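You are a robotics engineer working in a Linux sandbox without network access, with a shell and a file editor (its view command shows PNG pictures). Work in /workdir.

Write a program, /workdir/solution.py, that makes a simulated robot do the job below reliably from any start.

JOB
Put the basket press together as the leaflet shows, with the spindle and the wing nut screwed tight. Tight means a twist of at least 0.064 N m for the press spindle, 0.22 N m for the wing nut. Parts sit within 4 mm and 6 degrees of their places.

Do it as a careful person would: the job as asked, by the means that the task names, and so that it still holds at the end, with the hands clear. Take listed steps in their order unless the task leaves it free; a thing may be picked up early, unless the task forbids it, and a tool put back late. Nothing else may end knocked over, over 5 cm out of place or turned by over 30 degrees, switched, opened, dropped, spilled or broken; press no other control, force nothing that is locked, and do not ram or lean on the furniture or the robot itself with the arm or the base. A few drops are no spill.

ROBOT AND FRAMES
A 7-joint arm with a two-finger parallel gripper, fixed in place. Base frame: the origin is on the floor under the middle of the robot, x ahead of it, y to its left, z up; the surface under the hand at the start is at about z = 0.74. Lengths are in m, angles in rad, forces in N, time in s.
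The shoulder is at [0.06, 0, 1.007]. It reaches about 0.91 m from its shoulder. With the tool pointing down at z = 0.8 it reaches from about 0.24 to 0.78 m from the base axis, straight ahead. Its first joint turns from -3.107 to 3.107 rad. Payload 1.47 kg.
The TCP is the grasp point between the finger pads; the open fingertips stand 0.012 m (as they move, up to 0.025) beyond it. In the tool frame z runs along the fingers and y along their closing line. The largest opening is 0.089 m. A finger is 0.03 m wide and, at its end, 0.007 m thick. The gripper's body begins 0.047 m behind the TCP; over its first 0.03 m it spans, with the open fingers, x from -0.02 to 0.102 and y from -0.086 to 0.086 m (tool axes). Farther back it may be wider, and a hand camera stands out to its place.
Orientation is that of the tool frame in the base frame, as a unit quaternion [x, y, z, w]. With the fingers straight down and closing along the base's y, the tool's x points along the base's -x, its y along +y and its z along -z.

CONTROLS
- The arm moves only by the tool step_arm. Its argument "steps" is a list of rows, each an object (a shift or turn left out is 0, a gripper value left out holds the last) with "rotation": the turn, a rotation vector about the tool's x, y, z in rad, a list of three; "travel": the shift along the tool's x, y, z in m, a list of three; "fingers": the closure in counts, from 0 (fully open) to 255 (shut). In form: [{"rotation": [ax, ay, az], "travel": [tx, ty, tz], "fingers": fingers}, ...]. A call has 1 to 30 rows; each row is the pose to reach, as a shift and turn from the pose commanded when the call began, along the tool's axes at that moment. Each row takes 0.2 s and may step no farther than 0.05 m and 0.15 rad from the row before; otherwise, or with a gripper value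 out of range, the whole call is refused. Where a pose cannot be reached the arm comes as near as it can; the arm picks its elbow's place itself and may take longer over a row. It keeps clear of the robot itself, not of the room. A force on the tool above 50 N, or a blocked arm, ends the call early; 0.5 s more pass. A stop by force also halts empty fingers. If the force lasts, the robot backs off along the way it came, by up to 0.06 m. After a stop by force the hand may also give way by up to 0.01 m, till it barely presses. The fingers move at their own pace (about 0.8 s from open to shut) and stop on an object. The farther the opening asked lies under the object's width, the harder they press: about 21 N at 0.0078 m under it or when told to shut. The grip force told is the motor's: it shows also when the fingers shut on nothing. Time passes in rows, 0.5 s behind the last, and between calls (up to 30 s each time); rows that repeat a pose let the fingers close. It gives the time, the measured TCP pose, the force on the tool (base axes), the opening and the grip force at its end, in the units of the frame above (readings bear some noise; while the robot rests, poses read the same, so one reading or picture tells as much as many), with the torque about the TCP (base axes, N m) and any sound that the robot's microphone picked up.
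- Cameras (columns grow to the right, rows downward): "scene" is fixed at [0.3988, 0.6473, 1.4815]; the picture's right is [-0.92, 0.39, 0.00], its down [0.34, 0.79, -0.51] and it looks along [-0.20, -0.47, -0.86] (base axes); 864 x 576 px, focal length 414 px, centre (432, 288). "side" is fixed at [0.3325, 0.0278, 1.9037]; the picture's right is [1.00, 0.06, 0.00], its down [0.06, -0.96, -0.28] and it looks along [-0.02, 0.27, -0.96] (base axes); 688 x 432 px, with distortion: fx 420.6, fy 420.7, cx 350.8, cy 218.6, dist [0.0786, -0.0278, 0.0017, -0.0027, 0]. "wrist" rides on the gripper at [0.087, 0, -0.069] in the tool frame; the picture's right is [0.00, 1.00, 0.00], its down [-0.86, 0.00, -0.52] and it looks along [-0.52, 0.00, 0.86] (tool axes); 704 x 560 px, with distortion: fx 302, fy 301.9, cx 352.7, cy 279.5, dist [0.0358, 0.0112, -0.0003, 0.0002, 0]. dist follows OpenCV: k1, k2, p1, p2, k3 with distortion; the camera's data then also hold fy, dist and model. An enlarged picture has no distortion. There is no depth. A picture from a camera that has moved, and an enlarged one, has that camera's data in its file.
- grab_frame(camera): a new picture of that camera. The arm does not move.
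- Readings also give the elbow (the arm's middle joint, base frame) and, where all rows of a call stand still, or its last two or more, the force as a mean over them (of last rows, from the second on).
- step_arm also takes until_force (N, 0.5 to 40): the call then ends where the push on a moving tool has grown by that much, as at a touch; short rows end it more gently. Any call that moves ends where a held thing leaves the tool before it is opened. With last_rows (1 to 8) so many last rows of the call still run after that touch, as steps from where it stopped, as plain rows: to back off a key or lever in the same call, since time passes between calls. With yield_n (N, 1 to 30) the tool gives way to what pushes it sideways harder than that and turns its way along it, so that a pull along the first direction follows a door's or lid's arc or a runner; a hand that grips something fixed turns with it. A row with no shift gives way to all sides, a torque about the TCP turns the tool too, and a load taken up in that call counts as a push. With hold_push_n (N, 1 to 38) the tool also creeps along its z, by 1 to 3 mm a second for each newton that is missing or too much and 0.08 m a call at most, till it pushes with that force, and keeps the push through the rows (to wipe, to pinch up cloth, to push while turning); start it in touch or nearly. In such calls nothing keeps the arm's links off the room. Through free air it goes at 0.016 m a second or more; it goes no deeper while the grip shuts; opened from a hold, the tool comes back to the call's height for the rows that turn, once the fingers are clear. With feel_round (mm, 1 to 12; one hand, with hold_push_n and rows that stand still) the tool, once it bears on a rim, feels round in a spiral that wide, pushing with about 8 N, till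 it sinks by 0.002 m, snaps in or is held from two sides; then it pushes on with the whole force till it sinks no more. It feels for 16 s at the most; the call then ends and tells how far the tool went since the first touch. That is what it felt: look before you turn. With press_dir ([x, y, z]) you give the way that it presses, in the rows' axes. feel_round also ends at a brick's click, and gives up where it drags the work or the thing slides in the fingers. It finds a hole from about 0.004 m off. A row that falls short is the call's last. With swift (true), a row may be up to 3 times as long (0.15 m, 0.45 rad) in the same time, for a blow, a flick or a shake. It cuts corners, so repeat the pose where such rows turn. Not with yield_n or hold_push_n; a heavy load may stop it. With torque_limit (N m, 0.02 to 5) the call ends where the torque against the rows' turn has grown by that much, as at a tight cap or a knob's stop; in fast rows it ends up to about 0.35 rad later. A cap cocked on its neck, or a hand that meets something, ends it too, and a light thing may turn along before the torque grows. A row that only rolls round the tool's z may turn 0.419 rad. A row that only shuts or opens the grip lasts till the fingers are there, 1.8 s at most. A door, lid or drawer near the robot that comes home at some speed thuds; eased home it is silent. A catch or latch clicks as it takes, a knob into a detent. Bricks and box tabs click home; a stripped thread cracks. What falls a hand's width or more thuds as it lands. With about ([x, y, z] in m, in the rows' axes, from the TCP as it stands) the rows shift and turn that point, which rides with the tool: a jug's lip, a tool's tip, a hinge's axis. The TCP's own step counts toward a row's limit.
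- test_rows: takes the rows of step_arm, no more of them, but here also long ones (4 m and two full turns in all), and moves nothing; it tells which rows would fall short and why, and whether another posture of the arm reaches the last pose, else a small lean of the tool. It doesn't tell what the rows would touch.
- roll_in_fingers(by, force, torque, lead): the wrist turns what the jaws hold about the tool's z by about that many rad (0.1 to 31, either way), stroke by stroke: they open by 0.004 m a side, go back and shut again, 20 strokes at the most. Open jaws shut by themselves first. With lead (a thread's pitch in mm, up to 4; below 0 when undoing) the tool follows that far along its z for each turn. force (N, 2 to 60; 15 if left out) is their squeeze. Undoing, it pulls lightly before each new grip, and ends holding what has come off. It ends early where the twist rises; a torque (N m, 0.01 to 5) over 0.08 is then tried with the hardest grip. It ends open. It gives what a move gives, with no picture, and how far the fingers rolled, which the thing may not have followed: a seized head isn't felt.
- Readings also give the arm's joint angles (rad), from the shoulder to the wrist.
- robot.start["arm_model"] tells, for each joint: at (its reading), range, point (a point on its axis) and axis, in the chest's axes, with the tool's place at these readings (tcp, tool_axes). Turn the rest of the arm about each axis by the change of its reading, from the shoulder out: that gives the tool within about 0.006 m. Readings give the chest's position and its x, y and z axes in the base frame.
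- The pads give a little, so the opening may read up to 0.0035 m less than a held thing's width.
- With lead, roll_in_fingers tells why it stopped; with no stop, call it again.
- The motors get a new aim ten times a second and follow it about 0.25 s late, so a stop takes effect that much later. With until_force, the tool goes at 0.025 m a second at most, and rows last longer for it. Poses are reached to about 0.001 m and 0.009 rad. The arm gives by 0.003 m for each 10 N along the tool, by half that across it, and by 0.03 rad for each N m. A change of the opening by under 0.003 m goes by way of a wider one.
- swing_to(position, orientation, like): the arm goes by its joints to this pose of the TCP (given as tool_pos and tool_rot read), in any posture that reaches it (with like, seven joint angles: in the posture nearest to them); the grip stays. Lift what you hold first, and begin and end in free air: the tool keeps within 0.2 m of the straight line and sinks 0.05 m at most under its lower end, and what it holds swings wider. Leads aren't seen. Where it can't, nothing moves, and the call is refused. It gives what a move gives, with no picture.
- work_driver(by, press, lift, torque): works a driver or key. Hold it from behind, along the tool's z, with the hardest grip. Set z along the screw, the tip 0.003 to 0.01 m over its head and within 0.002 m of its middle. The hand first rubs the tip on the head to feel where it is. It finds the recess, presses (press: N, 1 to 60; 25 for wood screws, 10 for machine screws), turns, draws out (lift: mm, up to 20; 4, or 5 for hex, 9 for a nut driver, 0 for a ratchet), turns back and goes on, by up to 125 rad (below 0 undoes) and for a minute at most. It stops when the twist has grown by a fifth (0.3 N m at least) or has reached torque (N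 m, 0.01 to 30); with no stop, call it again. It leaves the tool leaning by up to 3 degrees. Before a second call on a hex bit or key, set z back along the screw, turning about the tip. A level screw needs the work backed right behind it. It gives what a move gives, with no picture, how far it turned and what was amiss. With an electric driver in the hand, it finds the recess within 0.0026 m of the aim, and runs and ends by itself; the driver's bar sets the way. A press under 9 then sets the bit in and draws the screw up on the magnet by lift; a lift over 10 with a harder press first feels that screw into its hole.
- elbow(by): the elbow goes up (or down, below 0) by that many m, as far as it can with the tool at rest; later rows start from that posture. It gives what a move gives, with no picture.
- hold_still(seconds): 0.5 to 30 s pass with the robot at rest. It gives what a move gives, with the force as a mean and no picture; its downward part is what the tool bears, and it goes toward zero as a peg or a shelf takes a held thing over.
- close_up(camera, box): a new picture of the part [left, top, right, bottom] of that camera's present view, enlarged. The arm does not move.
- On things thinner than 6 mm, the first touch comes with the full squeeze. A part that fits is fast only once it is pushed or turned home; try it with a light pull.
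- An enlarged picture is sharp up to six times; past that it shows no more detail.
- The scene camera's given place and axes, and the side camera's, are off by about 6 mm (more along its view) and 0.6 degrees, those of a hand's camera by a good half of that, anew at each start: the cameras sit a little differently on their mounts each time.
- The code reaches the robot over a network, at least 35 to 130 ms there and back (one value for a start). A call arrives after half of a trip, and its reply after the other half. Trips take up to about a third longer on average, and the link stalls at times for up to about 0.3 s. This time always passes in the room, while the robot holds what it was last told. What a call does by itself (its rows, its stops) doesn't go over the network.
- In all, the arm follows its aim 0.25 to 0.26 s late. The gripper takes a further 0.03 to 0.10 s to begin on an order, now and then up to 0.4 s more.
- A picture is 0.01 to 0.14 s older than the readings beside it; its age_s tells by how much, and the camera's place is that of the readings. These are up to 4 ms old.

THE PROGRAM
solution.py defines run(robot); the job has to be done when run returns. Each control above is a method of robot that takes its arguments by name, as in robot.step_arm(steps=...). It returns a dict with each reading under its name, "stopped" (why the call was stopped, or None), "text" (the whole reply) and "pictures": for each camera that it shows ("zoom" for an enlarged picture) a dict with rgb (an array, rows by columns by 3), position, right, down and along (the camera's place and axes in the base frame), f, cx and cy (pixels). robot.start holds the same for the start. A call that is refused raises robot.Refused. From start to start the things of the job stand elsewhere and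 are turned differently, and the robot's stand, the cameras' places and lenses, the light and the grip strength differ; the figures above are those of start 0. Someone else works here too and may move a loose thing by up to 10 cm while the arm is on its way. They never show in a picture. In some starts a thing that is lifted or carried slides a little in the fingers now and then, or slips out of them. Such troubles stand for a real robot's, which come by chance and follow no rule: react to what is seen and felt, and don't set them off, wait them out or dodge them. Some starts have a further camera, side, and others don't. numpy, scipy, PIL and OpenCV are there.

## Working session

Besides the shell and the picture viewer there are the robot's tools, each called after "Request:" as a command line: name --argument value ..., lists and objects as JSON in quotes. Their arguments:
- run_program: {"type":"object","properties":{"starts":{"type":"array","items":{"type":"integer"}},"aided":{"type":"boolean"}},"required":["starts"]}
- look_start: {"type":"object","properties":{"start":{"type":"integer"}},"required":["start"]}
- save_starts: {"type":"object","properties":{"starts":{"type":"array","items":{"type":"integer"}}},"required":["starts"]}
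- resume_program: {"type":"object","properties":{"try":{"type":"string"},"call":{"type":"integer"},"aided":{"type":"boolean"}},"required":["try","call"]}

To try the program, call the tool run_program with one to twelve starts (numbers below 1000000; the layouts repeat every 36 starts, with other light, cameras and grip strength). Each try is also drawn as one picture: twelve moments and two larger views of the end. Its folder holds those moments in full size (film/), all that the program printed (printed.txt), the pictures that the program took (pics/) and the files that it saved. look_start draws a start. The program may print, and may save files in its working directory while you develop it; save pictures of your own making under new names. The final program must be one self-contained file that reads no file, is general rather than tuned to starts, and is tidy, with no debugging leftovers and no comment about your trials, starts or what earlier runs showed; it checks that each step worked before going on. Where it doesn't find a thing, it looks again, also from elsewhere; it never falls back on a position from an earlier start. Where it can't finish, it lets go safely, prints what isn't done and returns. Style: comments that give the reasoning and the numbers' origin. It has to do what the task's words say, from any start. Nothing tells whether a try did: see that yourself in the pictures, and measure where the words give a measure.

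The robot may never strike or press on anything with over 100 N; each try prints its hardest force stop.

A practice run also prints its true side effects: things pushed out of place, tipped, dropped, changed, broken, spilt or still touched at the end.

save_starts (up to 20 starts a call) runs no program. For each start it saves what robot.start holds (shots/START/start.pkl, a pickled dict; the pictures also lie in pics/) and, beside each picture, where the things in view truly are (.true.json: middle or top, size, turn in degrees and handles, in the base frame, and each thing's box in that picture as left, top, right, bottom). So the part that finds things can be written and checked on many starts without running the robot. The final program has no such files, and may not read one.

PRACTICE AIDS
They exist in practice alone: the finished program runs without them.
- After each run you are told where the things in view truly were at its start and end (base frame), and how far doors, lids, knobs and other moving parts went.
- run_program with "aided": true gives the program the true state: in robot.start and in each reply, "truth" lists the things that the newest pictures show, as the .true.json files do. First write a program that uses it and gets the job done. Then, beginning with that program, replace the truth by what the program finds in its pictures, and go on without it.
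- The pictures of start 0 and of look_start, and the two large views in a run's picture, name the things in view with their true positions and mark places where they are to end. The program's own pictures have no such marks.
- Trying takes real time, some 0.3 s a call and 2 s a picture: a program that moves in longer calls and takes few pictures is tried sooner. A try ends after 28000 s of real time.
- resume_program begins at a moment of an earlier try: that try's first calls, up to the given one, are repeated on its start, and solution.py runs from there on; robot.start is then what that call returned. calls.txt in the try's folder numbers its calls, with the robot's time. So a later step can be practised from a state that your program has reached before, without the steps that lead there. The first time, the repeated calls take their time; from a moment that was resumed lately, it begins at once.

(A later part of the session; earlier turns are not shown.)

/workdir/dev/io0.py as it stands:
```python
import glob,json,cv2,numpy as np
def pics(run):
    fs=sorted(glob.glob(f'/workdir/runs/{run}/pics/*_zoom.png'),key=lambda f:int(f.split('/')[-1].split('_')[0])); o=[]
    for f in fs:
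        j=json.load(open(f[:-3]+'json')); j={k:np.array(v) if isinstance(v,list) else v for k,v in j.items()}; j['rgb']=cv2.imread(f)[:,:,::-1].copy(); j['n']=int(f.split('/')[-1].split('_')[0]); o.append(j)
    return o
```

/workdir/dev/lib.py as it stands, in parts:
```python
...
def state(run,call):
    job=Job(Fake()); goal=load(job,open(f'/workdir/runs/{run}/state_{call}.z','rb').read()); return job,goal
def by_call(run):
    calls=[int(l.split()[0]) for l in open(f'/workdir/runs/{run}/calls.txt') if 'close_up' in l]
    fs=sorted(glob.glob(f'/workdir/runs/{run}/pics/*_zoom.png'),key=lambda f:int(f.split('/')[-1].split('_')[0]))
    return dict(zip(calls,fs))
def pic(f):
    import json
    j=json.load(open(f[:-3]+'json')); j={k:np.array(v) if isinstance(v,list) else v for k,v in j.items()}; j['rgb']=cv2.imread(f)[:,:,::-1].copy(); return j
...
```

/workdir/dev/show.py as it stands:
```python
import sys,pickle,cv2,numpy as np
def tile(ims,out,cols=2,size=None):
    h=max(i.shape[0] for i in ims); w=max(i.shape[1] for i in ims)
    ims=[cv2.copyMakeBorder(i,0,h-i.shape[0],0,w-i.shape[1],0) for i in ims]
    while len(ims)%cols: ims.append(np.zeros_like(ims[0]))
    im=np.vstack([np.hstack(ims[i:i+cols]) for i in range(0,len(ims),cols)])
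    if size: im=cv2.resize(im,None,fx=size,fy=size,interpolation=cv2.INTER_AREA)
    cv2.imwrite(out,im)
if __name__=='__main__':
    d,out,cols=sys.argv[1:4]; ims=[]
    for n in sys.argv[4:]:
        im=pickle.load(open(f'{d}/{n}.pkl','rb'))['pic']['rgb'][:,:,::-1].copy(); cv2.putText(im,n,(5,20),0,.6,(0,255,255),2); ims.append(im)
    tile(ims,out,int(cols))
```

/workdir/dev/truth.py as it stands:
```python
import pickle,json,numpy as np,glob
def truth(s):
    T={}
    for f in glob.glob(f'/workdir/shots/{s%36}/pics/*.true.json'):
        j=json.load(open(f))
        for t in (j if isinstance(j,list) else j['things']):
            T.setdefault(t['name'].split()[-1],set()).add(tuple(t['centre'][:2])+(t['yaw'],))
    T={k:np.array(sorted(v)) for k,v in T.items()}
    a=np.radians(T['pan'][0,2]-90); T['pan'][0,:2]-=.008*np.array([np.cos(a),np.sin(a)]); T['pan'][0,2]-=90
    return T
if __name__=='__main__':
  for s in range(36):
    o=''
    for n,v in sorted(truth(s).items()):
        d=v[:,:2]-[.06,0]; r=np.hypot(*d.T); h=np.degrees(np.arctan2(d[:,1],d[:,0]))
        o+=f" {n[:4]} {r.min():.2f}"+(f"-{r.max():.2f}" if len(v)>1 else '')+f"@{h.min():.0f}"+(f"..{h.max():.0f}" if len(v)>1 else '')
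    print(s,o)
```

```bash
cd /workdir; cat dev/src/60_plan.py
```

```text
# ---------------------------------------------------------------------------
# Choosing grips and ways
# ---------------------------------------------------------------------------

# seat: the tool in the part's frame; width: of the part there; opening: of the jaws beforehand;
# skew: how the part will turn as the jaws close; cost: how much worse it is than the part's best grips.
Grip = collections.namedtuple('Grip', 'seat width opening skew cost', defaults=[np.eye(4), 0.0])
# seat: the part in the frame of base (None: the table); depth: from so far above its seat something guides it;
# short: it may be let go so far above its seat, and slides down the rest.
Goal = collections.namedtuple('Goal', 'base seat depth short', defaults=[0.0, 0.0])

LET_GO = 0.007      # by so much the jaws open to let go: more than the pads' give, less than the staves' spacing

STRIDE = 0.025      # between the poses at which a way is checked
RISES = 0, 0.015, 0.04, 0.08       # the heights at which the hand's way down to a part is checked

ALL_ROUND = np.arange(24) * PI / 12
TILTS = np.radians([0, 4, 8, 14, 20, 28, 36, 44, 52, 60])
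ALL_TILTS = *TILTS, *-TILTS[1:6]       # the other way, the camera soon meets the table


def grips_at(xy, yaws, width, floor, tilts=ALL_TILTS, play=0.009, cost=0.0):
    """Grips with the pads on the part at xy, and the fingers' lowest corner at floor above its underside.

    The pads are set by a point 11 mm behind the fingertips, so that a leaning hand too has the part
    well within them. play is the room on each side before they close.
    """
    grips = []
    for yaw, tilt in itertools.product(yaws, tilts):
        T = hand_pose((*xy, floor + 0.011 * np.cos(tilt) + 0.015 * abs(np.sin(tilt))), yaw, tilt)
        grips.append(Grip(T @ pose((0.011 - fingertip(width)) * UP), width, width + 2 * play, cost=cost))
    return grips


def wall_grips(radius, width, floor):
    """Grips across a round wall; its curve adds to the width that flat pads meet."""
    return [grip for angle in ALL_ROUND for grip in grips_at(
        radius * level(angle)[:2], [angle - PI / 2, angle + PI / 2], width + 0.015 ** 2 / (2 * radius), floor)]


def raising_grips(shape):
    """For a fallen part: aslant, so that the hand leans the other way once it stands; mid-way, lest it swing."""
    ways = [(0, [0.65, 0.78, 0.9])]
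    if shape.standing is STAVE:        # from this side, the long spindle would point at the camera and hide its foot
        ways.append((PI, [-0.49]))
    # The more aslant, the lower the camera is once the part stands, and the worse it judges where the foot is.
    return [grip for x in (0, -0.015) for yaw, tilts in ways for tilt in tilts
            for grip in grips_at((x, 0), [yaw], shape.width, 0.002, [tilt], play=0.007, cost=0.3 * (tilt > 0.8))]


# Each part is taken as low as the fingers may go, both where it stands and where it belongs.
GRIPS = {
    DISC: grips_at((0, 0), ALL_ROUND, 0.028, 0.005),
    # Low down, the fingers' links pass a neighbour only if they are set off from it; between two they must stay above.
    STAVE: [grip for x, floor, cost in ((0.004, 0.048, 0), (-0.004, 0.048, 0), (0, 0.069, 0.4))
            for grip in grips_at((x, 0), [0, PI], 0.012, floor, cost=cost)],
    # By an ear; with the ring behind the fingers, the camera sees little of it.
    HOOP: [grip for ear, yaw, cost in ((-1, 0, 0), (1, PI, 0), (-1, PI, 0.5), (1, 0, 0.5))
           for grip in grips_at((ear * 0.0865, 0), [yaw], 0.014, 0.002, cost=cost)],
    FOLLOWER: grips_at((0, 0), ALL_ROUND, 0.042, 0.054),
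    SPINDLE: grips_at((0, 0), ALL_ROUND, 0.016, 0.14),
    BLOCK: grips_at((0, 0), ALL_ROUND, 0.052, 0.003),
    WASHER: grips_at((0, 0), ALL_ROUND, 0.038, 0.002),
    # Higher up than might be: the nearer the pads are to its mouth, the more a small miss of the spindle tips it.
    NUT: grips_at((0, 0), [0, PI], 0.030, 0.012),
    **{shape: raising_grips(shape) for shape in FALLEN},
}
# Good enough to bring a part to a better place, though not to fit it.
FETCHING = {
    **{shape: [grip for x in (0, -0.02, 0.02, -0.04, 0.04)
               for grip in grips_at((x, 0), [0, PI], shape.width, 0.002, play=0.005, cost=10 * abs(x))] for shape in FALLEN},
    HOOP: wall_grips(0.0667, 0.003, 0.002),
    NUT: [grip._replace(opening=OPEN, skew=spin(skew), cost=0.1 * abs(skew))
          for grip in GRIPS[NUT] for skew in (-0.9, -0.6, -0.3, 0.3, 0.6, 0.9)],
}


def touches(point, yaw, tilts):
    """No grips, but the lower corner of the shut fingertips just above this point."""
    return [Grip(hand_pose(point + 0.002 * UP, yaw, tilt) @ pose((0.015, 0, -fingertip(0))), 0, 0) for tilt in tilts]


# For the disc's plate the hand reaches 4 cm farther than for its hub; a stave may lie too near a wall to be gripped.
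DRAGGING = {
    DISC: [grip for yaw in ALL_ROUND for grip in touches(-0.044 * level(yaw) + 0.003 * UP, yaw, TILTS[-4:])],
    **{shape: [grip for x in (0, -0.035, 0.035) for yaw in ALL_ROUND[::2]
               for grip in touches(np.array([x, 0, shape.height]), yaw, TILTS[2::2])]
       for shape in FALLEN if shape.standing is STAVE},
}


def across(width, *heights):
    return [(z * UP, level(angle), width) for z in heights for angle in ALL_ROUND[:12]]


def through(radius, height):
    return [(radius * level(angle) + height / 2 * UP, UP, height) for angle in ALL_ROUND[::2]]


# For a part that has fallen anyhow: where it can be pinched (point, direction, width), ...
PINCHES = {
    DISC: across(0.028, 0.016) + through(0.04, 0.003),
    STAVE: [(z * UP, level(angle), width) for z in (0.015, 0.035, 0.055, 0.075, 0.09)
            for angle, width in ((0, 0.022), (PI / 2, 0.012))],
    HOOP: [(0.0667 * level(angle) + 0.0075 * UP, level(angle), 0.0047) for angle in ALL_ROUND] + through(0.0675, 0.015),
    FOLLOWER: across(0.042, 0.04, 0.062) + through(0.044, 0.016),
    SPINDLE: across(0.016, 0.025, 0.06, 0.1, 0.135, 0.17),
    BLOCK: across(0.052, 0.011) + through(0.017, 0.022),
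    WASHER: across(0.038, 0.006) + through(0.012, 0.012),
    # On its side, the nut can be pinched only by that half of the hub which lies above the wings.
    NUT: across(0.030, 0.018) + [((0, y, 0.016), level(0), 0.028) for y in (-0.008, 0.008)],
}
# ... and which of its sides may face up when it is laid down.
UPS = {DISC: [UP], FOLLOWER: [UP], NUT: [UP], HOOP: [UP, -UP], BLOCK: [UP, -UP], WASHER: [UP, -UP],
       STAVE: [level(angle) for angle in ALL_ROUND[::6]], SPINDLE: [level(angle) for angle in ALL_ROUND]}


def any_grips(shape, T):
    """Grips from above for a part at T. The jaws may meet it 20 degrees askew, since they will turn it square."""
    standing = T @ shape.rest
    # How far from the pad's middle line, and how far behind the fingertips, the pinch may be.
    spots = [(0, 0.011), (0, 0.006), (0, 0.003), *itertools.product((-0.012, -0.007, 0.007, 0.012), (0.011, 0.006))]
    for (point, direction, width), side, askew in itertools.product(PINCHES[shape.standing], (1, -1), (0, 0.35)):
        x, y, z = side * standing[:3, :3] @ direction
        slope = np.arcsin(np.clip(z, -1, 1))
        if not askew <= abs(slope) < askew + 0.45:
            continue
        square, met = (inverse(T) @ hand_pose(apply(standing, point), np.arctan2(y, x) + PI / 2) @ pose(R=turn(0, -angle))
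                       for angle in (slope, slope - np.sign(slope) * askew))
        # Jaws that lean sideways need more play, since they come straight down.
        for tilt, (aside, deep), play in itertools.product(ALL_TILTS, spots, (0.017, 0.009)):
            cost = askew + 15 * abs(aside) + 30 * (0.011 - deep) + 10 * (0.017 - play)
            yield Grip(square @ pose(R=turn(1, tilt)) @ pose((aside, 0, deep - fingertip(width))), width,
                       min(OPEN, width + play + 0.025 * askew), met @ inverse(square), cost)


def pose_of(goal):
    return goal.seat if goal.base is None else goal.base.pose @ goal.seat


def strain(T, rise):
    """How ill it suits the arm to work at T and up to rise above it; infinite if it can't."""
    lean, roll = PI - lean_of(T), abs(roll_of(T))
    spare = min(slack(T), slack(shifted(T, rise * UP)))
    folded = min(polar(point)[0] for point in (wrist_of(T), apply(T, -WRIST_BACK * UP)))
    if spare < LEAST_SLACK or roll > MOST_ROLL or lean > MOST_LEAN or folded < LEAST_REACH:
        return np.inf
    return (lean + 0.03 * roll ** 2 + 0.1 * ramp(-spare, -0.025, -LEAST_SLACK)
            + 0.5 * ramp(-folded, -0.18, -LEAST_REACH))


def clearances(bench, kit, hand, T):
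    """How far the hand at T and the forearm keep from the kit, and from other things."""
    hand, forearm = hand.at(T), forearm_line(T)
    return (min(kit.gap(hand), kit.distance(forearm).min() - 0.06, forearm[:, 2].min() - TABLE - 0.055),
            min(bench.room_at(hand.skin).min(), bench.room_at(forearm).min() - 0.06))


def way_to(bench, kit, hand, pivot, start, end, laden):
    """Corners of a way up, across and down: the lowest on which all keeps well clear, if need be nearer the robot."""
    # No way can keep farther from other things than its ends do.
    allowed = np.array([0, max(0, 0.035 - min(clearances(bench, kit, hand, T)[1] for T in (start, end)))])

    def clear(T, floor=TABLE):
        T = eased(T, pivot)
        return min(*(allowed + clearances(bench, kit, hand, T)), hand.lowest(T) - floor)

    best, most, lowest = None, -np.inf, max(start[2, 3], end[2, 3])
    for top, inward in itertools.product(lowest + np.arange(0, max(0.01, 1.2 - lowest), STRIDE), (0, 0.06, 0.13)):
        a, b = (to_joint_like(at_height(T, top)) for T in (start, end))
        corners = [a + share * (b - a) for share in (0, 0.15, 0.85, 1)]
        for corner in corners[1:3]:
            corner[0] = min(corner[0], max(0.4, corner[0] - inward))
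        across, least = swung([from_joint_like(corner) for corner in corners], STRIDE), np.inf
        for T in across:
            least = min(least, clear(T))
            if least < most + 0.003:
                break
        else:
            best, most = across, least
        if most > 0.018:
            break
    if laden:
        # A part that is carried low has not far to fall: climb only for what is in the way, a stride ahead, at 45 degrees.
        heights, top = [start[2, 3]], best[0][2, 3]
        for T in best:
            heights.append(next((z for z in np.arange(heights[-1], top, 0.01)
                                 if clear(at_height(T, z), TABLE + 0.02) > STRIDE), top))
        ahead = np.r_[heights[2:], top]
        best = [at_height(T, (ahead[k:] - STRIDE * np.arange(len(ahead) - k)).max()) for k, T in enumerate(best)]
    return [start, *best, end]


def free_spots(bench, thing, keep_off=None, rests=(np.eye(4),), short=0.0):
    """Goals on bare table for a part in one of these attitudes, as far from all else and as easy to reach as may be."""
    kit = bench.solids(thing)
    body = 0.7 * length(apply(rests[0], thing.shape.solids.skin)[:, :2]).max()     # ears and wings can be turned aside
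    cells = np.stack(np.meshgrid(MAP_X[::5], MAP_Y[::5], [TABLE], indexing='ij'), -1)[bench.table > body + 0.025, 0]
    reach = length(cells[:, :2] - SHOULDER[:2])
    room = np.minimum(kit.distance(cells + 0.01 * UP), bench.room_at(cells)) - body
    score = np.minimum(room, 0.1) - 0.5 * np.maximum(reach - 0.6, 0)
    usable = (reach > 0.33) & (reach < 0.74) & (room > 0.012)
    if keep_off:
        usable &= length(cells - keep_off.pose[:3, 3]) > 0.25       # so far back even a leaning hand passes above
    spots = []
    while len(spots) < 6 and usable.any():
        spots.append(cells[np.where(usable, score, -np.inf).argmax()])
        usable &= length(cells - spots[-1]) > 0.05
    seats = [upright(spot, yaw) @ rest for spot in spots for yaw in ALL_ROUND[::2] for rest in rests]
    return [Goal(None, seat, 0.0, short) for seat in seats if kit.gap(thing.shape.solids.at(seat)) > 0.008]


class Plan:
    """Chooses how to move a part, as things stand or as if some were not there."""

    def __init__(self, bench, thing, *absent):
        self.bench, self.thing, self.kit = bench, thing, bench.solids(thing, *absent)
        self.links, self.known = LINKS, {}

    def once(self, function, T, *more):
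        key = (function, np.round(T, 4).tobytes(), *more)
            self.known[key] = function(T, *more)

    def crowding(self, T, width):
        """How tight it is for the hand to come down to T; infinite if it would touch the kit or the table.

        Other things are known only roughly, so they make a pose dear but never rule it out.
        """
        hand, gap, room = HAND + finger_solids(round(width, 3), self.links), np.inf, np.inf
        if HAND.lowest(T) < TABLE + 0.008 or hand.lowest(T) < TABLE - 0.001:
            return np.inf
        for rise in RISES:
            gap, room = np.minimum((gap, room), clearances(self.bench, self.kit, hand, shifted(T, rise * UP)))
            if gap < 0.001:
                return np.inf
        return 0.6 * ramp(-gap, -0.012, 0) ** 2 + 3 * ramp(-room, -0.03, 0.03) ** 2

    def taking(self, start, grip):
        """The tool's pose for this grip, and its cost, which is higher if just that was tried in vain."""
        T = pose_of(start) @ grip.skew @ grip.seat
        return T, strain(T, start.depth) + grip.cost + 0.5 * sum(close(T, other, 0.008, 0.2) for other in self.thing.tried)

    def best(self, start, grips, goals, suits=lambda goal: True):
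        """The grip and the goal that suit the arm best, or None if none will do. Without a start, the part is held."""
        options, places = [], [shifted(pose_of(goal), goal.short * UP) for goal in goals]
        for grip in grips:
            take, first = self.taking(start, grip) if start else (None, 0)
            if first < np.inf:
                options += [(first + self.once(strain, place @ grip.seat, goal.depth - goal.short), grip, take, k)
                            for k, (goal, place) in enumerate(zip(goals, places))]
        best, least, suited = None, np.inf, functools.lru_cache(None)(lambda k: suits(goals[k]))
        for cost, grip, take, k in sorted(options, key=lambda option: option[0]):
            if cost >= least:
                break
            if start:
                cost += self.once(self.crowding, take, grip.opening)
            if cost < least:
                cost += self.once(self.crowding, places[k] @ grip.seat, grip.width + LET_GO)
            if cost < least and suited(k):
                best, least = (grip, goals[k]), cost
        return best

    def can_take(self, place, spare=0.0):
        """Whether the part could be gripped at this place, even if it were so much farther off."""
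        shape = self.thing.shape
        place = place._replace(seat=shifted(place.seat, spare * level(polar(place.seat[:3, 3])[1])))
        return self.best(place, GRIPS[shape] + FETCHING.get(shape, []), [place])

    def holders(self):
        """The free places in the stand or the rack for a part of this kind."""
        bench, shape = self.bench, self.thing.shape
        if shape.standing is SPINDLE:
            goals = [Goal(bench.stand, upright(STAND_FLOOR * UP, yaw), STAND_TOP - STAND_FLOOR) for yaw in ALL_ROUND]
        else:
            holes = [upright((*hole, RACK_FLOOR), yaw) for hole in RACK_HOLES for yaw in (0, PI)]
            goals = [Goal(bench.rack, hole, RACK_TOP - RACK_FLOOR) for hole in holes
                     if all(apart(hole, other.seat) > 0.01 for other in bench.within(bench.rack))]
        return [goal._replace(seat=goal.seat @ inverse(shape.rest)) for goal in goals]

    def stopovers(self, keep_off=None):
        """Places where the part can be set down, to take it anew."""
        return self.holders() if self.thing.shape in (STAVE, SPINDLE) else free_spots(self.bench, self.thing, keep_off)

    def resorts(self, holders):
        """Lists of places to set the part down in any attitude, the best first.

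        These are its holders, if asked for, and then bare table, ever farther short of flat: the rest it tips by itself.
        Fingertips that stand out beyond it leave it a few millimetres to fall.
        """
        shape, R = self.thing.shape, self.thing.pose[:3, :3]
        if holders and shape in (STAVE, SPINDLE):
            yield self.holders()
        ups = sorted((R @ shape.rest[:3, :3] @ up for up in UPS[shape.standing]), key=lambda up: -up[2])[:4]
        for short in 0, 0.25, 0.5, 0.8, 1.5:           # the last lays a part that is upside down on its side
            rests = []
            for up in ups:
                T = pose(R=Rotation.from_rotvec(max(0, np.arccos(np.clip(up[2], -1, 1)) - short)
                                                * level(np.arctan2(-up[0], up[1]))).as_matrix() @ R)
                skin = apply(T, shape.solids.skin)
                rests.append(shifted(T, -np.r_[skin[:, :2].mean(0), skin[:, 2].min()]))
            yield free_spots(self.bench, self.thing, rests=rests, short=0.006 * bool(short))

    def dragging(self, start):
        """How to slide a flat part that can't be gripped where it lies to where it can, by the shortest way."""
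        shape = self.thing.shape
        if shape not in DRAGGING or self.can_take(start):
            return None
        for way in 0.03, 0.05, 0.08:
            seats = [shifted(start.seat, way * level(angle)) for angle in ALL_ROUND]
            goals = [Goal(None, seat) for seat in seats if self.bench.table_at(seat[:3, 3]) > 0.02
                     and self.kit.gap(shape.solids.at(seat)) > 0.003]
            leg = self.best(start, DRAGGING[shape], goals, lambda goal: self.can_take(goal, spare=0.02))
            if leg:
                return leg
        return None

    def first_leg(self, goals):
        """A grip and one of these goals; or, where no grip serves both ends, a place on the way to change it."""
        thing, grips = self.thing, GRIPS[self.thing.shape]
        start = Goal(thing.base, thing.seat, thing.depth)
        if thing.base is None and lean_of(thing.pose) > 0.1:
            return None
        if thing.shape in FALLEN:          # it is stood up in its holder first
            goals = self.holders()

        def helps(stop):
            return not close(pose_of(stop), thing.pose, 0.02, 0.2) and self.best(stop, grips, goals)

        return (self.best(start, grips, goals)
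                or self.best(start, grips + FETCHING.get(thing.shape, []), self.stopovers(), helps)
                or self.dragging(start))

    def last_resort(self):
        """Any grip that the part's attitude allows, and a place where it will rest so that it can be taken anew."""
        thing, start = self.thing, Goal(self.thing.base, self.thing.seat, self.thing.depth)
        own, self.links = thing.shape.solids.at(thing.pose), LINKS_AS_SEEN     # there is no room to spare now
        options = sorted(((*self.taking(start, grip), grip) for grip in any_grips(thing.shape, thing.pose)),
                         key=lambda option: option[1])

        @functools.lru_cache(None)
        def meets_only_the_pinch(k):
            T, _, grip = options[k]
            opened, shut = HAND + finger_solids(round(grip.opening, 3)), finger_solids(round(grip.width + 0.002, 3))
            return (opened.lowest(T) > TABLE + 0.0015 and own.gap(shut.at(thing.pose @ grip.seat)) > 0
                    and all(own.gap(opened.at(shifted(T, rise * UP))) > 0.001 for rise in RISES))

        for goals in self.resorts(holders=lean_of(thing.pose) < 0.6):          # else its ends may be mistaken
            best, least = None, np.inf
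            for k, (T, cost, grip) in enumerate(options):
                if cost < least and meets_only_the_pinch(k):
                    cost += self.once(self.crowding, T, grip.opening)
                    leg = cost < least and self.best(None, [grip], goals)
                    if leg:
                        best, least = leg, cost
            if best:
                return best
        return None
```

```bash
cd /workdir; cat dev/src/70_job.py
```

```text
# ---------------------------------------------------------------------------
# Handling a part
# ---------------------------------------------------------------------------

SAG = 0.015        # room under a carried part, should it slide in the fingers


class GiveUp(Exception):
    """The job can't be finished."""


def expect(stopped):
    if stopped:
        raise Mishap(stopped.split(';')[0])


def believed(T, support, sure, expected):
    """Whether a fit is to be believed. Of a thing that is just where it was expected, less need show."""
    return support > sure or support > sure - 0.15 and close(T, expected, 0.002, 0.02)


class Worker:
    """The arm at the bench: it finds, takes, carries and sets down."""

    def __init__(self, robot):
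        self.arm, self.bench = Arm(robot), Bench()
        self.held = self.grip = None
        self.goal = None               # for which the held part was taken
        self.tries = 0                 # at setting it down
        self.fitted = set()            # the parts that were seen to sit in the press

    # ----- getting about -----

    def travel(self, T):
        """Through free air to T."""
        arm, hand = self.arm, HAND + finger_solids(round(self.arm.width, 3))
        arm.untangle(empty=not self.held)
        if self.held:
            hand += self.held.shape.solids.at(self.held.seat) + self.held.shape.solids.at(
                inverse(arm.pose) @ shifted(self.held.pose, -SAG * UP))
        corners = [arm.pose, T]
        if self.bench.room is not None:
            kit = self.bench.solids(*filter(None, [self.held]))
            corners = way_to(self.bench, kit, hand, arm.pivot, arm.pose, T, laden=bool(self.held))
        log('way', *[round(T[2, 3], 2) for T in corners[::3]]) if self.held else None  #dev
        expect(arm.follow([eased(one, arm.pivot) for one in swung(corners, 0.004)], 0.03 if self.held else 0.045))

    def view_from(self, point, roll, tilt, distance, around=0.13):
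        """A picture with this point in its middle."""
        bench, T = self.bench, hand_pose(point, polar(point)[1] + roll, tilt)
        for farther in np.arange(0, 0.2, 0.02):
            T = shifted(T, point - apply(T @ MOUNT, (distance + farther) * UP))
            if bench.room is None or min(clearances(bench, bench.solids(), HAND + finger_solids(OPEN), T)) > 0.02:
                break
        self.travel(T)
        return self.arm.look(apply(pose(point), around * DRUM * [1, 1, 0.23]))

    def overview(self, distance, heading, z=1.24):
        """A picture straight down from high above everything."""
        self.travel(hand_pose(cartesian(distance, heading, z - 0.1), heading, 0.52))
        return self.arm.look()

    def look_at(self, *things):
        """A picture from where the hand is, enlarged round these things."""
        return self.arm.look(np.vstack([thing.shape.solids.at(thing.pose).skin for thing in things if thing]))

    # ----- keeping track -----

    def track(self, thing, view):
        """Bring the pose of a thing on the table up to date. Tells whether the view shows it."""
        T, support = self.bench.fit(thing, thing.pose, [view], 0.005)
        log('track', thing.name, support, 1000 * (T - thing.pose)[:2, 3], wrap(yaw_of(T) - yaw_of(thing.pose)))  #dev
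        seen = believed(T, support, thing.shape.sure, thing.pose)
        if seen:
            thing.put(T)
        return seen

    def look_closely(self, thing, point):
        """Look for a part that lies anyhow, from three sides of this point on the table."""
        distance, heading = polar(point)
        beyond = max(0, distance - 0.75)       # where the hand can't go
        middle = cartesian(distance - beyond, heading, TABLE + 0.05)
        views = [self.view_from(middle, roll, 0.2, 0.3, 0.16 + beyond) for roll in (2.0, 0.0, -2.0)]
        return self.bench.spot(thing, views, point)

    def search_for(self, thing, fallen):
        """Look for a thing that isn't where it was: from above that place, from farther round, then at what has its colour.

        One that may have fallen is believed only when it has been seen closely.
        """
        bench, last, views = self.bench, thing.middle, []
        distance, heading = polar(last)
        if not self.held:
            self.arm.fingers(OPEN)             # shut, they cover the middle of the picture
        if fallen and self.look_closely(thing, last):
            return True
        for nearer, aside in [(0, 0), (0.1, 0.3), (0.1, -0.3), (0.25, 0.7), (0.25, -0.7)]:
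            views.append(self.overview(np.clip(distance - nearer, 0.35, 0.66), heading + aside))
            # In one view, a stave that stands looks much like one that lies.
            if len(views) > (thing in bench.staves) and bench.spot(thing, views[-2:]):
                if not fallen or self.look_closely(thing, thing.middle):
                    return True
        points = bench.patches(thing, views, last)[int(fallen):5] if thing.shape in GRIPS else []
        return any(self.look_closely(thing, point) for point in points)

    def find(self, thing, fallen=False):
        if not self.search_for(thing, fallen):
            raise GiveUp(f'the {thing.name} is nowhere to be seen')
        if thing.shape is FALLEN_SPINDLE:      # the wing nut finds its thread only from the tapered end
            ends = apply(thing.pose, np.outer([0.5, -0.5], [SPINDLE_LENGTH, 0, 0]))
            thing.put(by_taper(thing.pose, [self.view_from(end, 0.0, 0.5, 0.18, 0.02) for end in ends]))
        log('found', thing.name, thing.pose[:3, 3], yaw_of(thing.pose), round(thing.shape.height, 3), 'lean', np.degrees(lean_of(thing.pose)))  #dev

    def in_hand(self, view):
        """Bring the seat of the held part up to date. Tells whether the view shows it."""
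        thing = self.held
        if thing.shape is SPINDLE and abs(thing.seat[2, 2]) < 0.85:
            # Held aslant, its upper end is out of sight and a slide looks like a swing; so its way down is only felt.
            return not self.dropped()
        T, support = self.bench.fit_held(thing, view, self.top_of(thing) - self.tips())
        d = inverse(view.tool) @ T @ inverse(thing.seat)  #dev
        log('in hand', thing.name, support, 1000 * d[:3, 3], np.degrees(rotvec(d)), 1000 * self.arm.width)  #dev
        seen = believed(T, support, SURE, view.tool @ thing.seat)
        if seen:
            thing.put(inverse(view.tool) @ T, self.arm)
            self.arm.pivot = thing.seat[:3, 3]
        return seen

    def measure(self, thing, views, turns=0.0):
        """Where these views show a part that was set down, and its support."""
        self.track(thing.base, views[-1])
        T, support = self.bench.fit_seated(thing, views, turns)
        log('measure', thing.name, support, 1000 * (T - thing.pose)[:3, 3], np.degrees(rotvec(T @ inverse(thing.pose))))  #dev
        return T, support

    def seated(self, thing, doubt=0.1):
        """Whether a part sits where it was put, by less than the task allows. If not, find out where it is.

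        One view alone has to give more than the usual support, by doubt.
        """
        shape, sure = thing.shape, SURE_IN_PAN.get(thing.shape, SURE)
        views, best, most = [], thing.pose, 0
        for roll in (None, 1.0, -1.0):
            views.append(self.view_from(thing.middle, roll, 0.1, 0.26) if roll else self.look_at(thing, thing.base))
            T, support = self.measure(thing, views[-2:])
            if support > most:
                best, most = T, support
            # Two views judge the height better than one, but mustn't overrule it with a much poorer fit.
            if support > max(sure + doubt * (not roll), most - 0.08) and close(T, thing.pose, 0.0035, 0.08):
                return True
            log('NOT SEATED')  #dev
        if support_of(shape, best, edges_in(views, shape, best, self.bench.solids(thing))) > sure:
            thing.put(inverse(thing.base.pose) @ best, thing.base, thing.depth)
        elif believed(T, support, sure, thing.pose):
            return True
        else:
            self.find(thing, fallen=True)
        return False

    # ----- taking -----

    def passing(self, thing, grip):
        """From how far above this grip the fingers pass the part's top."""
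        tips = finger_solids(round(grip.opening, 3)).lowest(thing.pose @ grip.skew @ grip.seat)
        return thing.shape.solids.at(thing.pose).skin[:, 2].max() + 0.006 - tips

    def take(self, thing, grip):
        """Go to a part, see that it is still there, and grip it."""
        arm, whole, planned = self.arm, thing.base or thing, thing.pose
        T = planned @ grip.skew @ grip.seat
        arm.fingers(grip.opening)
        self.travel(shifted(T, max(0.07, self.passing(thing, grip) + 0.03) * UP))
        if not self.track(whole, arm.look()):
            self.find(whole)
        elif close(planned, thing.pose, 0.008, 0.3):
            return self.grasp(thing, grip)
        raise Mishap(f'the {whole.name} has moved')

    def grasp(self, thing, grip):
        arm, T = self.arm, thing.pose @ grip.skew @ grip.seat
        expect(arm.line(shifted(T, self.passing(thing, grip) * UP), T, until_force=6))
        arm.settle(T)
        arm.fingers(grip.width - 0.012)        # 8 mm under the width gives the full squeeze
        log('gripped', 1000 * arm.width, 1000 * (arm.pose - T)[:3, 3], arm.reply['wrist_force'], arm.reply['grip_force'])  #dev
        if not -0.0035 < arm.width - grip.width < 0.002:
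            arm.fingers(grip.opening)
            raise Mishap(f'the fingers missed the {thing.name}')

    def drag(self, thing, goal):
        """The fingertips hold on a part a little better than the table does, so under a firm push it goes with them."""
        arm = self.arm
        arm.press(12)
        arm.line(shifted(arm.pose, (goal.seat - thing.pose)[:3, 3]), pace=0.004, **arm.pushing(12))
        log('dragged', arm.reply['stopped'], arm.reply['wrist_force'], arm.pose[:3, 3])  #dev
        thing.put(goal.seat)
        self.withdraw(thing)
        self.find(thing)

    def pick(self, thing, grip, goal):
        arm, depth = self.arm, thing.depth
        log('take', thing.name, thing.pose[:3, 3], 'pick', to_joint_like(thing.pose @ grip.skew @ grip.seat), 'place', to_joint_like(pose_of(goal) @ grip.seat), goal.base and goal.base.name)  #dev
        thing.tried.append(thing.pose @ grip.skew @ grip.seat)
        self.take(thing, grip)
        thing.tried.clear()
        self.fitted.discard(thing)
        if not grip.width:
            return self.drag(thing, goal)
        seat = inverse(arm.pose) @ thing.pose @ grip.skew
        seat[1, 3] = inverse(grip.seat)[1, 3]          # the jaws have centred it
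        if goal.base:                                  # a fallen part that is to be stood up counts as standing from now on
            rest, thing.shape = thing.shape.rest, thing.shape.standing
            seat, grip, goal = seat @ rest, grip._replace(seat=inverse(rest) @ grip.seat), goal._replace(seat=goal.seat @ rest)
        thing.put(seat, arm)
        self.held, self.grip, self.goal, self.tries, arm.pivot = thing, grip, goal, 0, seat[:3, 3]
        expect(arm.lift(depth + 0.012, pace=0.008))

    def pick_for(self, thing, goals):
        """Pick a part up for one of these goals; or, if other parts stand in the hand's way, one of those."""
        bench = self.bench
        if len(thing.tried) > 1 and thing.base not in (bench.rack, bench.stand):
            self.find(thing, fallen=True)

        def nearest(things):
            return sorted((other for other in things if other is not thing), key=lambda other: length(other.middle - thing.middle))

        movable = nearest(other for other in bench.things if other.base is None and other.shape in GRIPS)[:3]
        if thing in bench.staves:              # to get at one that fell into the basket, others may have to come out again
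            movable = nearest(movable + [stave for stave in bench.staves if stave in self.fitted])
        for anyhow, count in itertools.product((False, True), range(len(movable) + 1)):
            plan = Plan(bench, thing, *movable[:count])
            leg = plan.last_resort() if anyhow else plan.first_leg(goals)
            if leg and count:
                plan = Plan(bench, movable[count - 1])
                leg = plan.first_leg(plan.stopovers(keep_off=thing))
            if leg:
                return self.pick(plan.thing, *leg)
        raise GiveUp(f"the {thing.name} stands where the hand can't take it")

    # ----- setting down -----

    def top_of(self, base):
        return max(thing.shape.solids.at(thing.pose).skin[:, 2].max() for thing in [base, *self.bench.within(base)])

    def tips(self):
        """The height of the fingers' lowest corner."""
        return finger_solids(round(self.arm.width, 3)).lowest(self.arm.pose)

    def hold_at(self, goal, rise):
        """The tool's pose that has the held part so far above its goal."""
        return shifted(pose_of(goal), rise * UP) @ inverse(self.held.seat)

    def goal_for(self, goals):
        """The best of these goals for the part as it sits in the fingers, or else a place to change the grip."""
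        plan, grips = Plan(self.bench, self.held), [self.grip._replace(seat=inverse(self.held.seat), skew=np.eye(4))]
        goals = goals if self.goal.base is self.bench.pan else [self.goal]
        for places in itertools.chain([goals], plan.resorts(self.goal.base is not None)):
            leg = plan.best(None, grips, places)
            if leg:
                return leg[1]
        raise GiveUp(f"the {self.held.name} sits in the fingers so that it can't be set down")

    def aim(self, goals):
        """Bring the held part over one of these goals, and see both in one picture."""
        for _ in range(5):
            goal = self.goal_for(goals)
            base, planned = goal.base, self.hold_at(goal, 0)
            top = TABLE + 0.02 if base is None else self.top_of(base)
            self.travel(self.hold_at(goal, top + 0.02 + SAG - pose_of(goal)[2, 3]))
            view = self.look_at(self.held, base)
            if not self.in_hand(view) and (base or self.dropped()):
                raise Mishap(f"the {self.held.name} doesn't sit in the fingers as it was taken")
            if base and not self.track(base, view):
                self.find(base)
            elif close(planned, self.hold_at(goal, 0), 0.006, 0.05):
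                return goal
        raise Mishap(f"the {self.held.name} and its place don't keep still")

    def above(self, goal):
        """How far the held part is above the height at which it may be let go."""
        return self.held.pose[2, 3] - pose_of(goal)[2, 3] - goal.short

    def steer(self):
        """The nut's round hub swings freely between the pads, so on the spindle it leans to where the hand is off.

        Take that back and go on down. Tells whether it was needed.
        """
        arm, nut = self.arm, self.held
        if not self.in_hand(self.look_at(nut)):
            raise Mishap(f"the {nut.name} doesn't sit in the fingers as it was taken")
        if lean_of(nut.pose) < 0.06:
            return False
        lever = self.tips() + PINCH - nut.pose[2, 3]
        log('steer', np.degrees(lean_of(nut.pose)), 1000 * lever)  #dev
        T = shifted(arm.pose, 0.002 * UP - lever * nut.pose[:3, 2] * [1, 1, 0])
        arm.settle(T)
        arm.line(shifted(T, -0.015 * UP), pace=0.004, until_force=5)
        return True

    def lower(self, goal, feel):
        """Set the held part into its seat; with feel, it is moved about on the rim till it sinks in."""
        arm = self.arm
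        mouth = self.hold_at(goal, goal.depth + 0.004)
        expect(arm.line(mouth, until_force=6))
        arm.settle(mouth)
        mark('mouth', self, goal)  #dev
        # On till it bears, even if it has slid less in the fingers than it seemed to.
        slid = max(0, (self.hold_at(goal, 0) - pose_of(goal) @ self.grip.seat)[2, 3])
        stopped = arm.line(self.hold_at(goal, goal.short - 0.002 if goal.short else -0.004 - slid), pace=0.004, until_force=5)
        log('lowered', bool(stopped), 1000 * self.above(goal), 1000 * (self.held.pose - pose_of(goal))[:2, 3], arm.reply['wrist_force'])  #dev
        for _ in range(8):
            if self.dropped():
                raise Mishap(f'the {self.held.name} has left the fingers')
            if self.held.shape is NUT and self.steer():
                continue
            left = self.above(goal)
            if left < 0.003 or goal.short and left < 0.02:
                return
            # It binds, as the hand is stiff and a little off. Let the hand give way sideways, or open the way by feel.
            arm.press(8, **(dict(feel_round=4) if feel else dict(yield_n=2)))
            log('pushed', arm.reply['stopped'], 1000 * self.above(goal), 1000 * (self.held.pose - pose_of(goal))[:2, 3], arm.reply['wrist_force'])  #dev
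            if left - self.above(goal) < 0.002:
                break
        # It may be down all the same, having slid in the fingers; and if it is well guided, it will go on by itself.
        self.in_hand(arm.look())
        if self.above(goal) > max(0.006, goal.depth - 0.045) or lean_of(self.held.pose) > 0.15:
            raise Mishap(f"the {self.held.name} doesn't go down")

    def let_go(self, goal):
        self.arm.fingers(self.grip.width + LET_GO)
        self.held.put(goal.seat, goal.base, goal.depth)
        self.held, self.arm.pivot = None, np.zeros(3)

    def withdraw(self, thing, by=0.03):
        """Up, till the fingertips are so far above this thing."""
        expect(self.arm.lift(max(0.005, self.top_of(thing) + by - self.tips()), pace=0.012))

    def set_down(self, goals):
        """Put the held part in one of these goals, or else aside. Tells whether it is now in the press."""
        thing = self.held
        self.tries += 1
        goal = self.aim(goals if self.tries <= 3 else [])
        if goal.base:
            self.lower(goal, feel=self.tries == 3)
        else:
            self.arm.line(self.hold_at(goal, -0.008), pace=0.004, until_force=5)
        left = max(0, self.above(goal))
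        self.let_go(goal)
        self.withdraw(thing, 0.03 + left)
        seated = goal.base and self.seated(thing)
        if not goal.base:
            self.find(thing, fallen=lean_of(goal.seat) > 0.1)
        self.arm.raise_elbow()
        return seated and goal.base is self.bench.pan

    def fit(self, thing, goals):
        """Bring a part to one of these goals, or at least a stage nearer. Tells whether it is there."""
        if any(thing.base is goal.base and np.allclose(thing.seat, goal.seat) for goal in goals):
            there = self.seated(thing, doubt=1)        # it was let go or lost right above its place
        else:
            if not self.held:
                self.pick_for(thing, goals)
            there = self.held and self.set_down(goals if self.held is thing else [])
        if there:
            self.fitted.add(thing)
        return there

    # ----- mishaps -----

    def dropped(self):
        """Whether the jaws have shut as far as they were told to, so that nothing is between them."""
        return self.held and self.arm.width < max(0, self.grip.width - 0.012) + 0.0015

    def recover(self):
        """After a mishap, get the hand clear and find out how things stand."""
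        arm, goal, lost = self.arm, self.goal, self.dropped() and self.held
        mark('mishap', self)  #dev
        self.arm.robot.grab_frame(camera='scene')  #dev
        arm.look()  #dev
        if lost:
            if goal.base is self.bench.pan and apart(lost.pose, pose_of(goal)) < 0.015:
                lost.put(goal.seat, goal.base, goal.depth)
            else:
                lost.put(upright((*lost.pose[:2, 3], TABLE), yaw_of(lost.pose)))
            self.held, arm.pivot = None, np.zeros(3)
        elif not self.held and arm.reply['grip_force'] > 3:
            arm.fingers(arm.width + LET_GO)
        arm.lift(0.03, pace=0.008)
        arm.raise_elbow()
        if lost and not lost.base:
            self.find(lost, fallen=True)

    def persist(self, name, step):
        """Repeat a step till it tells that it is done."""
        mishaps, shaken = 0, False
        for _ in range(30):
            try:
                if shaken:
                    self.recover()
                    shaken = False
                mark('step ' + name, self) if self.bench.room is not None else None  #dev
                if step():
                    return
            except Mishap as mishap:
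                print(f'{name}: {mishap}')
                log('MISHAP', name, mishap, 1000 * self.arm.width, self.arm.pose[:3, 3], self.arm.reply['wrist_force'])  #dev
                mishaps, shaken = mishaps + 1, True
                if mishaps == 10:
                    break
        raise GiveUp(f'too many mishaps with {name}')

    def leave(self):
        """Put down what is held, in a free place if that can be done and else where the hand is, and get clear."""
        arm = self.arm
        for _ in range(2):
            with contextlib.suppress(GiveUp, Mishap):
                if self.held and not self.dropped():
                    self.set_down([])
        with contextlib.suppress(Mishap):
            if self.held and not self.dropped():
                arm.lift(TABLE - arm.pose[2, 3], until_force=4)
            arm.fingers(arm.width + 2 * LET_GO)
            arm.lift(0.1, pace=0.012)
```

```bash
cd /workdir; cat dev/lib.py; for r in 570 547; do echo == $r; grep -n -B14 -A22 "MISHAP" runs/050_start$r/log.txt | cut -c1-220 | head -120; done
```

```text
import glob
for _f in sorted(glob.glob('/workdir/dev/src/*.py')): exec(compile(open(_f).read(),_f,'exec'))
from io0 import pics
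from truth import truth
from show import tile
import pickle,time
np.set_printoptions(precision=4,suppress=True,linewidth=200)
def overlay(pic,view,items,scale=1.5,others=None,hand=False):
    im=cv2.resize(pic['rgb'][:,:,::-1],None,fx=scale,fy=scale,interpolation=cv2.INTER_CUBIC)
    if hand:
        c,_=cv2.findContours(cv2.resize(view.mask(view.hand,0).astype('u1'),im.shape[1::-1]),cv2.RETR_LIST,cv2.CHAIN_APPROX_NONE); cv2.drawContours(im,c,-1,(255,255,0),1)
    for sh,T in items:
        e=seen_edges(sh,T,view,Solids() if others is None else others)
        if len(e):
            for u in (view.pixels(apply(T,e[:,:3]))+.5)*scale-.5: cv2.circle(im,tuple((u*16).round().astype(int)),18,(0,255,0),-1,16,4)
    return im
def pk(d,n): return pickle.load(open(f'/workdir/runs/{d}/{n}.pkl','rb'))
RESUME='';RESUME_CALL=0
exec(open('/workdir/dev/devtail.py').read())
class Fake:
    def __init__(s,T=None):
        T=hand_pose((.4,0,1.15),0) if T is None else T
        s.start=dict(tool_pos=T[:3,3],tool_rot=Rotation.from_matrix(T[:3,:3]).as_quat(),gripper_width=.089,t=0)
Counted.last={'t':0}
def state(run,call):
    job=Job(Fake()); goal=load(job,open(f'/workdir/runs/{run}/state_{call}.z','rb').read()); return job,goal
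def by_call(run):
    calls=[int(l.split()[0]) for l in open(f'/workdir/runs/{run}/calls.txt') if 'close_up' in l]
    fs=sorted(glob.glob(f'/workdir/runs/{run}/pics/*_zoom.png'),key=lambda f:int(f.split('/')[-1].split('_')[0]))
    return dict(zip(calls,fs))
def pic(f):
    import json
    j=json.load(open(f[:-3]+'json')); j={k:np.array(v) if isinstance(v,list) else v for k,v in j.items()}; j['rgb']=cv2.imread(f)[:,:,::-1].copy(); return j
def show(items,cols=3,sc=0.7):
    ims=[]
    for run,calls in items:
        m=by_call(run)
        for c in calls:
            im=cv2.imread(m[c]); cv2.putText(im,f'{run[4:]} {c}',(5,30),0,0.8,(0,255,255),2); ims.append(im)
    tile(ims,'/workdir/dev/a.jpg',cols,sc)
def log(*a): pass
== 570
67-[137 256] track rack 0.74 [-0.26   0.164] -0.00
68-[142 265] gripped 12.00 [ 0.797 -0.375 -0.362] [0.0, 0.4, 0.3] 20.80
69-[143 266] way 0.85 0.96 0.97 0.97 0.97 0.97 0.97 1.00
70-[145 271] in hand stave 0.87 [ 0.084  0.941 -0.359] [0.161 0.156 0.014] 12.00
71-[145 271] track pan 0.70 [-0.16  -0.061] -0.00
72-[150 282] lowered True -0.55 [-0.439 -0.031] [1.0, 1.1, 1.1]
73-[153 285] track pan 0.77 [ 0.098 -0.189] 0.00
74-[153 285] measure stave 0.72 [-0.118  0.088 -0.119] [ 0.051 -0.007  0.113]
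75-[153 285] == step stave 7 q [ 0.3  0.3  0.3  1.7 -0.1  1.1  0.3]
76-[153 285] take stave [0.316 0.296 0.746] pick [ 0.391  0.869  0.819 -1.543  0.     0.     0.   ] place [ 0.538  0.304  0.858 -0.018  0.     0.    -0.   ] pan
77-[156 289] track rack 0.72 [-0.489 -0.666] 0.00
78-[159 296] gripped 12.00 [-0.12  -0.021  0.178] [0.4, 0.3, -0.3] 20.90
79-[160 297] way 0.85 0.97 0.97 0.97 0.97 0.98 1.00
80-[162 301] in hand stave 0.44 [3.3 1.  9.2] [-0.1 -7.7  0.2] 12.00
81:[162 301] MISHAP stave 7 the stave doesn't sit in the fingers as it was taken 12.00 [0.574 0.159 1.003] [-0.1, -0.3, 0.4]
82-[162 301] == mishap q [ 0.2  0.2  0.1  1.7 -0.   1.2  0. ]
83-[165 303] == step stave 7 q [ 0.2  0.2  0.1  1.6 -0.   1.3  0. ]
84-[165 303] way 1.03 1.03
85-[167 305] in hand stave 0.38 [ 0.137  0.28  -0.799] [-0.436 -0.283  0.033] 12.00
86-[167 305] track pan 0.74 [0.073 0.249] -0.00
87-[172 316] lowered True 0.35 [0.691 0.581] [0.2, -1.1, 0.3]
88-[175 319] track pan 0.79 [0.095 0.108] -0.00
89-[175 319] measure stave 0.78 [ 0.025  0.15  -0.532] [-0.006 -0.074  0.251]
90-[175 319] == step stave 8 q [ 0.2  0.2  0.1  1.8 -0.   1.1  0. ]
91-[175 319] take stave [0.279 0.324 0.746] pick [ 0.391  0.966  0.819  1.502  0.     0.    -0.   ] place [0.523 0.525 0.858 0.285 0.    0.    0.   ] pan
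92-[178 325] track rack 0.77 [1.097 0.789] 0.00
93-[183 334] gripped 12.10 [-0.101 -0.327 -0.219] [-0.3, 0.4, -0.7] 21.10
94-[184 335] way 0.85 0.94 0.94 0.94 0.99 1.00
95-[186 339] in hand stave 0.87 [0.138 0.791 0.132] [ 0.041  0.132 -0.004] 12.10
96-[186 339] track pan 0.69 [0.049 0.008] 0.00
97-[191 350] lowered True 0.03 [0.29  0.016] [-0.3, 0.7, 0.7]
98-[194 353] track pan 0.75 [ 0.017 -0.081] 0.00
99-[194 353] measure stave 0.74 [-0.027  0.141  0.378] [-0.01   0.246 -0.166]
100-[194 353] == step stave 9 q [ 0.3  0.2  0.3  1.9 -0.1  1.1 -0.2]
101-[194 353] take stave [0.352 0.268 0.746] pick [ 0.396  0.752  0.819 -1.425  0.     0.     0.   ] place [ 0.509  0.326  0.858 -0.56   0.     0.     0.   ] pan
102-[197 358] track rack 0.76 [-0.725 -0.722] -0.00
103-[200 364] gripped 12.30 [-0.125 -0.132 -0.071] [0.5, -0.2, 0.0] 20.50
104-[201 366] way 0.85 0.88 0.91 0.95 1.00
105-[203 369] in hand stave 0.55 [ 3.5  1.  10.5] [ 0.  -8.3  0.1] 12.30
106-[203 369] track pan 0.70 [-0.563  0.023] -0.00
107-[203 369] way 1.00 1.01 1.01
108-[205 370] in hand stave 0.51 [ 0.102 -0.101  0.152] [-0.222 -0.126 -0.059] 12.30
109-[205 370] track pan 0.69 [0.036 0.227] 0.00
110-[210 380] lowered True 9.52 [ 0.109 -0.943] [-0.6, -0.7, 0.6]
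111-[211 382] pushed None 9.38 [ 0.635 -0.523] [-3.0, -1.4, 7.7]
112-[212 382] in hand stave 0.66 [-5.3  0.3 -6.5] [ 0.3 17.2 -0. ] 12.30
113:[212 382] MISHAP stave 9 the stave doesn't go down 12.30 [0.537 0.165 0.877] [-3.0, -1.4, 7.7]
114-[212 382] == mishap q [ 0.2  0.1  0.2  2.2 -0.2  0.7  0.7]
115-[215 384] == step stave 9 q [ 0.2  0.1  0.2  2.2 -0.1  0.8  0.7]
116-[215 384] way 0.90 1.01 1.01
117-[217 386] in hand stave 0.84 [ 2.5  0.  -6. ] [  0.1 -10.6  -0.1] 12.30
118-[217 386] track pan 0.70 [-0.042  0.154] -0.00
119-[217 386] way 1.01 1.01 1.00
120-[219 387] in hand stave 0.82 [-0.636 -0.033  0.487] [ 0.003  0.374 -0.041] 12.30
121-[219 387] track pan 0.69 [ 0.275 -0.164] 0.00
122-[224 398] lowered True 2.50 [0.758 0.008] [-0.1, -1.0, 0.3]
123-[227 401] track pan 0.77 [0.115 0.082] 0.00
124-[227 401] measure stave 0.79 [-0.059 -0.04  -0.189] [-0.034 -0.214 -0.506]
125-[227 401] == step stave 10 q [ 0.2  0.1  0.2  1.9 -0.   1.1  0.6]
126-[227 401] take stave [0.244 0.353 0.746] pick [ 0.397  1.081  0.819  1.387  0.     0.    -0.   ] place [ 0.497  0.488  0.858  0.848  0.     0.    -0.   ] pan
127-[230 408] track rack 0.74 [0.482 0.24 ] -0.00
128-[235 416] gripped 11.70 [-0.252  0.023  0.482] [0.6, -0.3, 0.1] 21.00
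129-[236 418] way 0.85 0.94 0.94 0.94 1.00 1.00
130-[238 421] in hand stave 0.83 [-0.017  0.85   0.45 ] [0.05  0.132 0.207] 11.70
131-[238 421] track pan 0.68 [ 0.627 -0.077] -0.00
132-[243 431] lowered True 16.63 [ 0.392 -0.043] [0.1, 0.2, -0.8]
133-[244 433] pushed None 0.23 [0.592 0.057] [-0.5, 0.1, -0.5]
134-[247 436] track pan 0.76 [-0.087 -0.056] -0.00
135-[247 436] measure stave 0.67 [-0.228  0.107 -0.029] [0.061 0.159 0.582]
== 547
56-[115 213] measure stave 0.69 [ 0.201 -0.158  0.019] [-0.125 -0.185  0.813]
57-[115 213] == step stave 5 q [ 0.3  0.4  0.2  1.5 -0.1  1.2  0.7]
58-[115 213] take stave [0.195 0.327 0.746] pick [0.352 1.17  0.819 1.094 0.    0.    0.   ] place [ 0.582  0.268  0.858  0.529  0.     0.    -0.   ] pan
59-[118 219] track rack 0.66 [-0.403  0.352] -0.00
60-[123 227] gripped 12.10 [-0.682 -0.386 -1.005] [0.2, -0.1, 0.7] 27.40
61-[124 229] way 0.85 0.97 0.97 0.97 0.97 0.97 0.97 0.98 1.00
62-[126 234] in hand stave 0.57 [ 3.2  0.7 10.8] [-0.3 -7.9  0. ] 12.10
63-[126 234] track pan 0.73 [ 0.291 -0.179] -0.00
64-[126 234] way 1.00 1.01
65-[128 235] in hand stave 0.52 [0.052 0.085 0.108] [-0.121  0.059 -0.098] 12.10
66-[128 235] track pan 0.72 [-0.137  0.285] -0.00
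67-[133 245] lowered True 8.52 [-0.719  0.482] [-0.4, 0.1, -0.2]
68-[134 246] pushed None 8.38 [-0.01   0.632] [-1.3, 0.1, 7.0]
69-[135 246] in hand stave 0.46 [ 0.008  0.245 -0.117] [ 0.155 -0.132  0.008] 12.10
70:[135 246] MISHAP stave 5 the stave doesn't go down 12.10 [0.617 0.151 0.876] [-1.3, 0.1, 7.0]
71-[135 246] == mishap q [ 0.1  0.4  0.1  1.9  0.1  0.8 -0.6]
72-[138 248] == step stave 5 q [ 0.1  0.3  0.1  1.8  0.1  0.9 -0.6]
73-[138 248] way 0.90 1.01
74-[140 250] in hand stave 0.68 [-4.4  0.4 -8. ] [ 0.1 15.5 -0. ] 12.10
75-[140 250] track pan 0.72 [ 0.014 -0.202] 0.00
76-[140 250] way 1.01 1.01 1.00
77-[142 251] in hand stave 0.86 [ 2.5 -0.1 -6.2] [ 0.4 -9.4  0.2] 12.10
78-[142 251] track pan 0.75 [0.407 0.086] -0.00
79-[142 251] way 1.00 1.00 1.00
80-[144 253] in hand stave 0.84 [-0.678 -0.025  0.968] [0.235 0.483 0.105] 12.10
81-[144 253] track pan 0.74 [-0.415 -0.09 ] 0.00
82-[149 263] lowered True 3.07 [1.244 0.763] [1.2, -0.1, 0.7]
83-[150 264] pushed None 2.98 [1.417 0.742] [0.5, 0.7, 7.0]
84-[151 264] in hand stave 0.69 [-0.501 -0.145  0.808] [0.088 0.879 0.067] 12.10
85-[154 269] track pan 0.75 [0.145 0.192] -0.00
86-[154 269] measure stave 0.70 [ 0.369 -0.232  0.397] [-0.132 -0.074  0.575]
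87-[154 269] == step stave 6 q [ 0.2  0.4  0.1  1.6 -0.   1.1 -0.5]
88-[154 269] take stave [0.361 0.226 0.746] pick [ 0.377  0.655  0.819 -1.534  0.     0.     0.   ] place [ 0.563  0.479  0.858 -0.208  0.     0.    -0.   ] pan
89-[157 273] track rack 0.73 [-0.773  0.411] 0.00
90-[162 282] gripped 12.00 [-0.723  0.638  0.293] [-0.7, -0.3, 0.4] 27.70
91-[163 283] way 0.85 0.94 0.94 0.94 0.95 1.00
92-[165 287] in hand stave 0.81 [ 0.098  0.335 -0.744] [-0.121 -0.134  0.09 ] 12.00
```

```bash
cd /workdir/dev; cat > t70.py <<'E'
from lib import *
ims=[]
for run,st,call in [('050_start570',153,162),('050_start570',194,203),('050_start547',115,126),('050_start570',194,217)]:
    m=by_call(run); p=pic(m[call]); 
    job,_=state(run,st)
    im=cv2.resize(p['rgb'][:,:,::-1],None,fx=1.3,fy=1.3,interpolation=cv2.INTER_CUBIC); ims.append(im)
tile(ims,'a.jpg',2,1)
E
python3 t70.py
```

```text
(no output)
```

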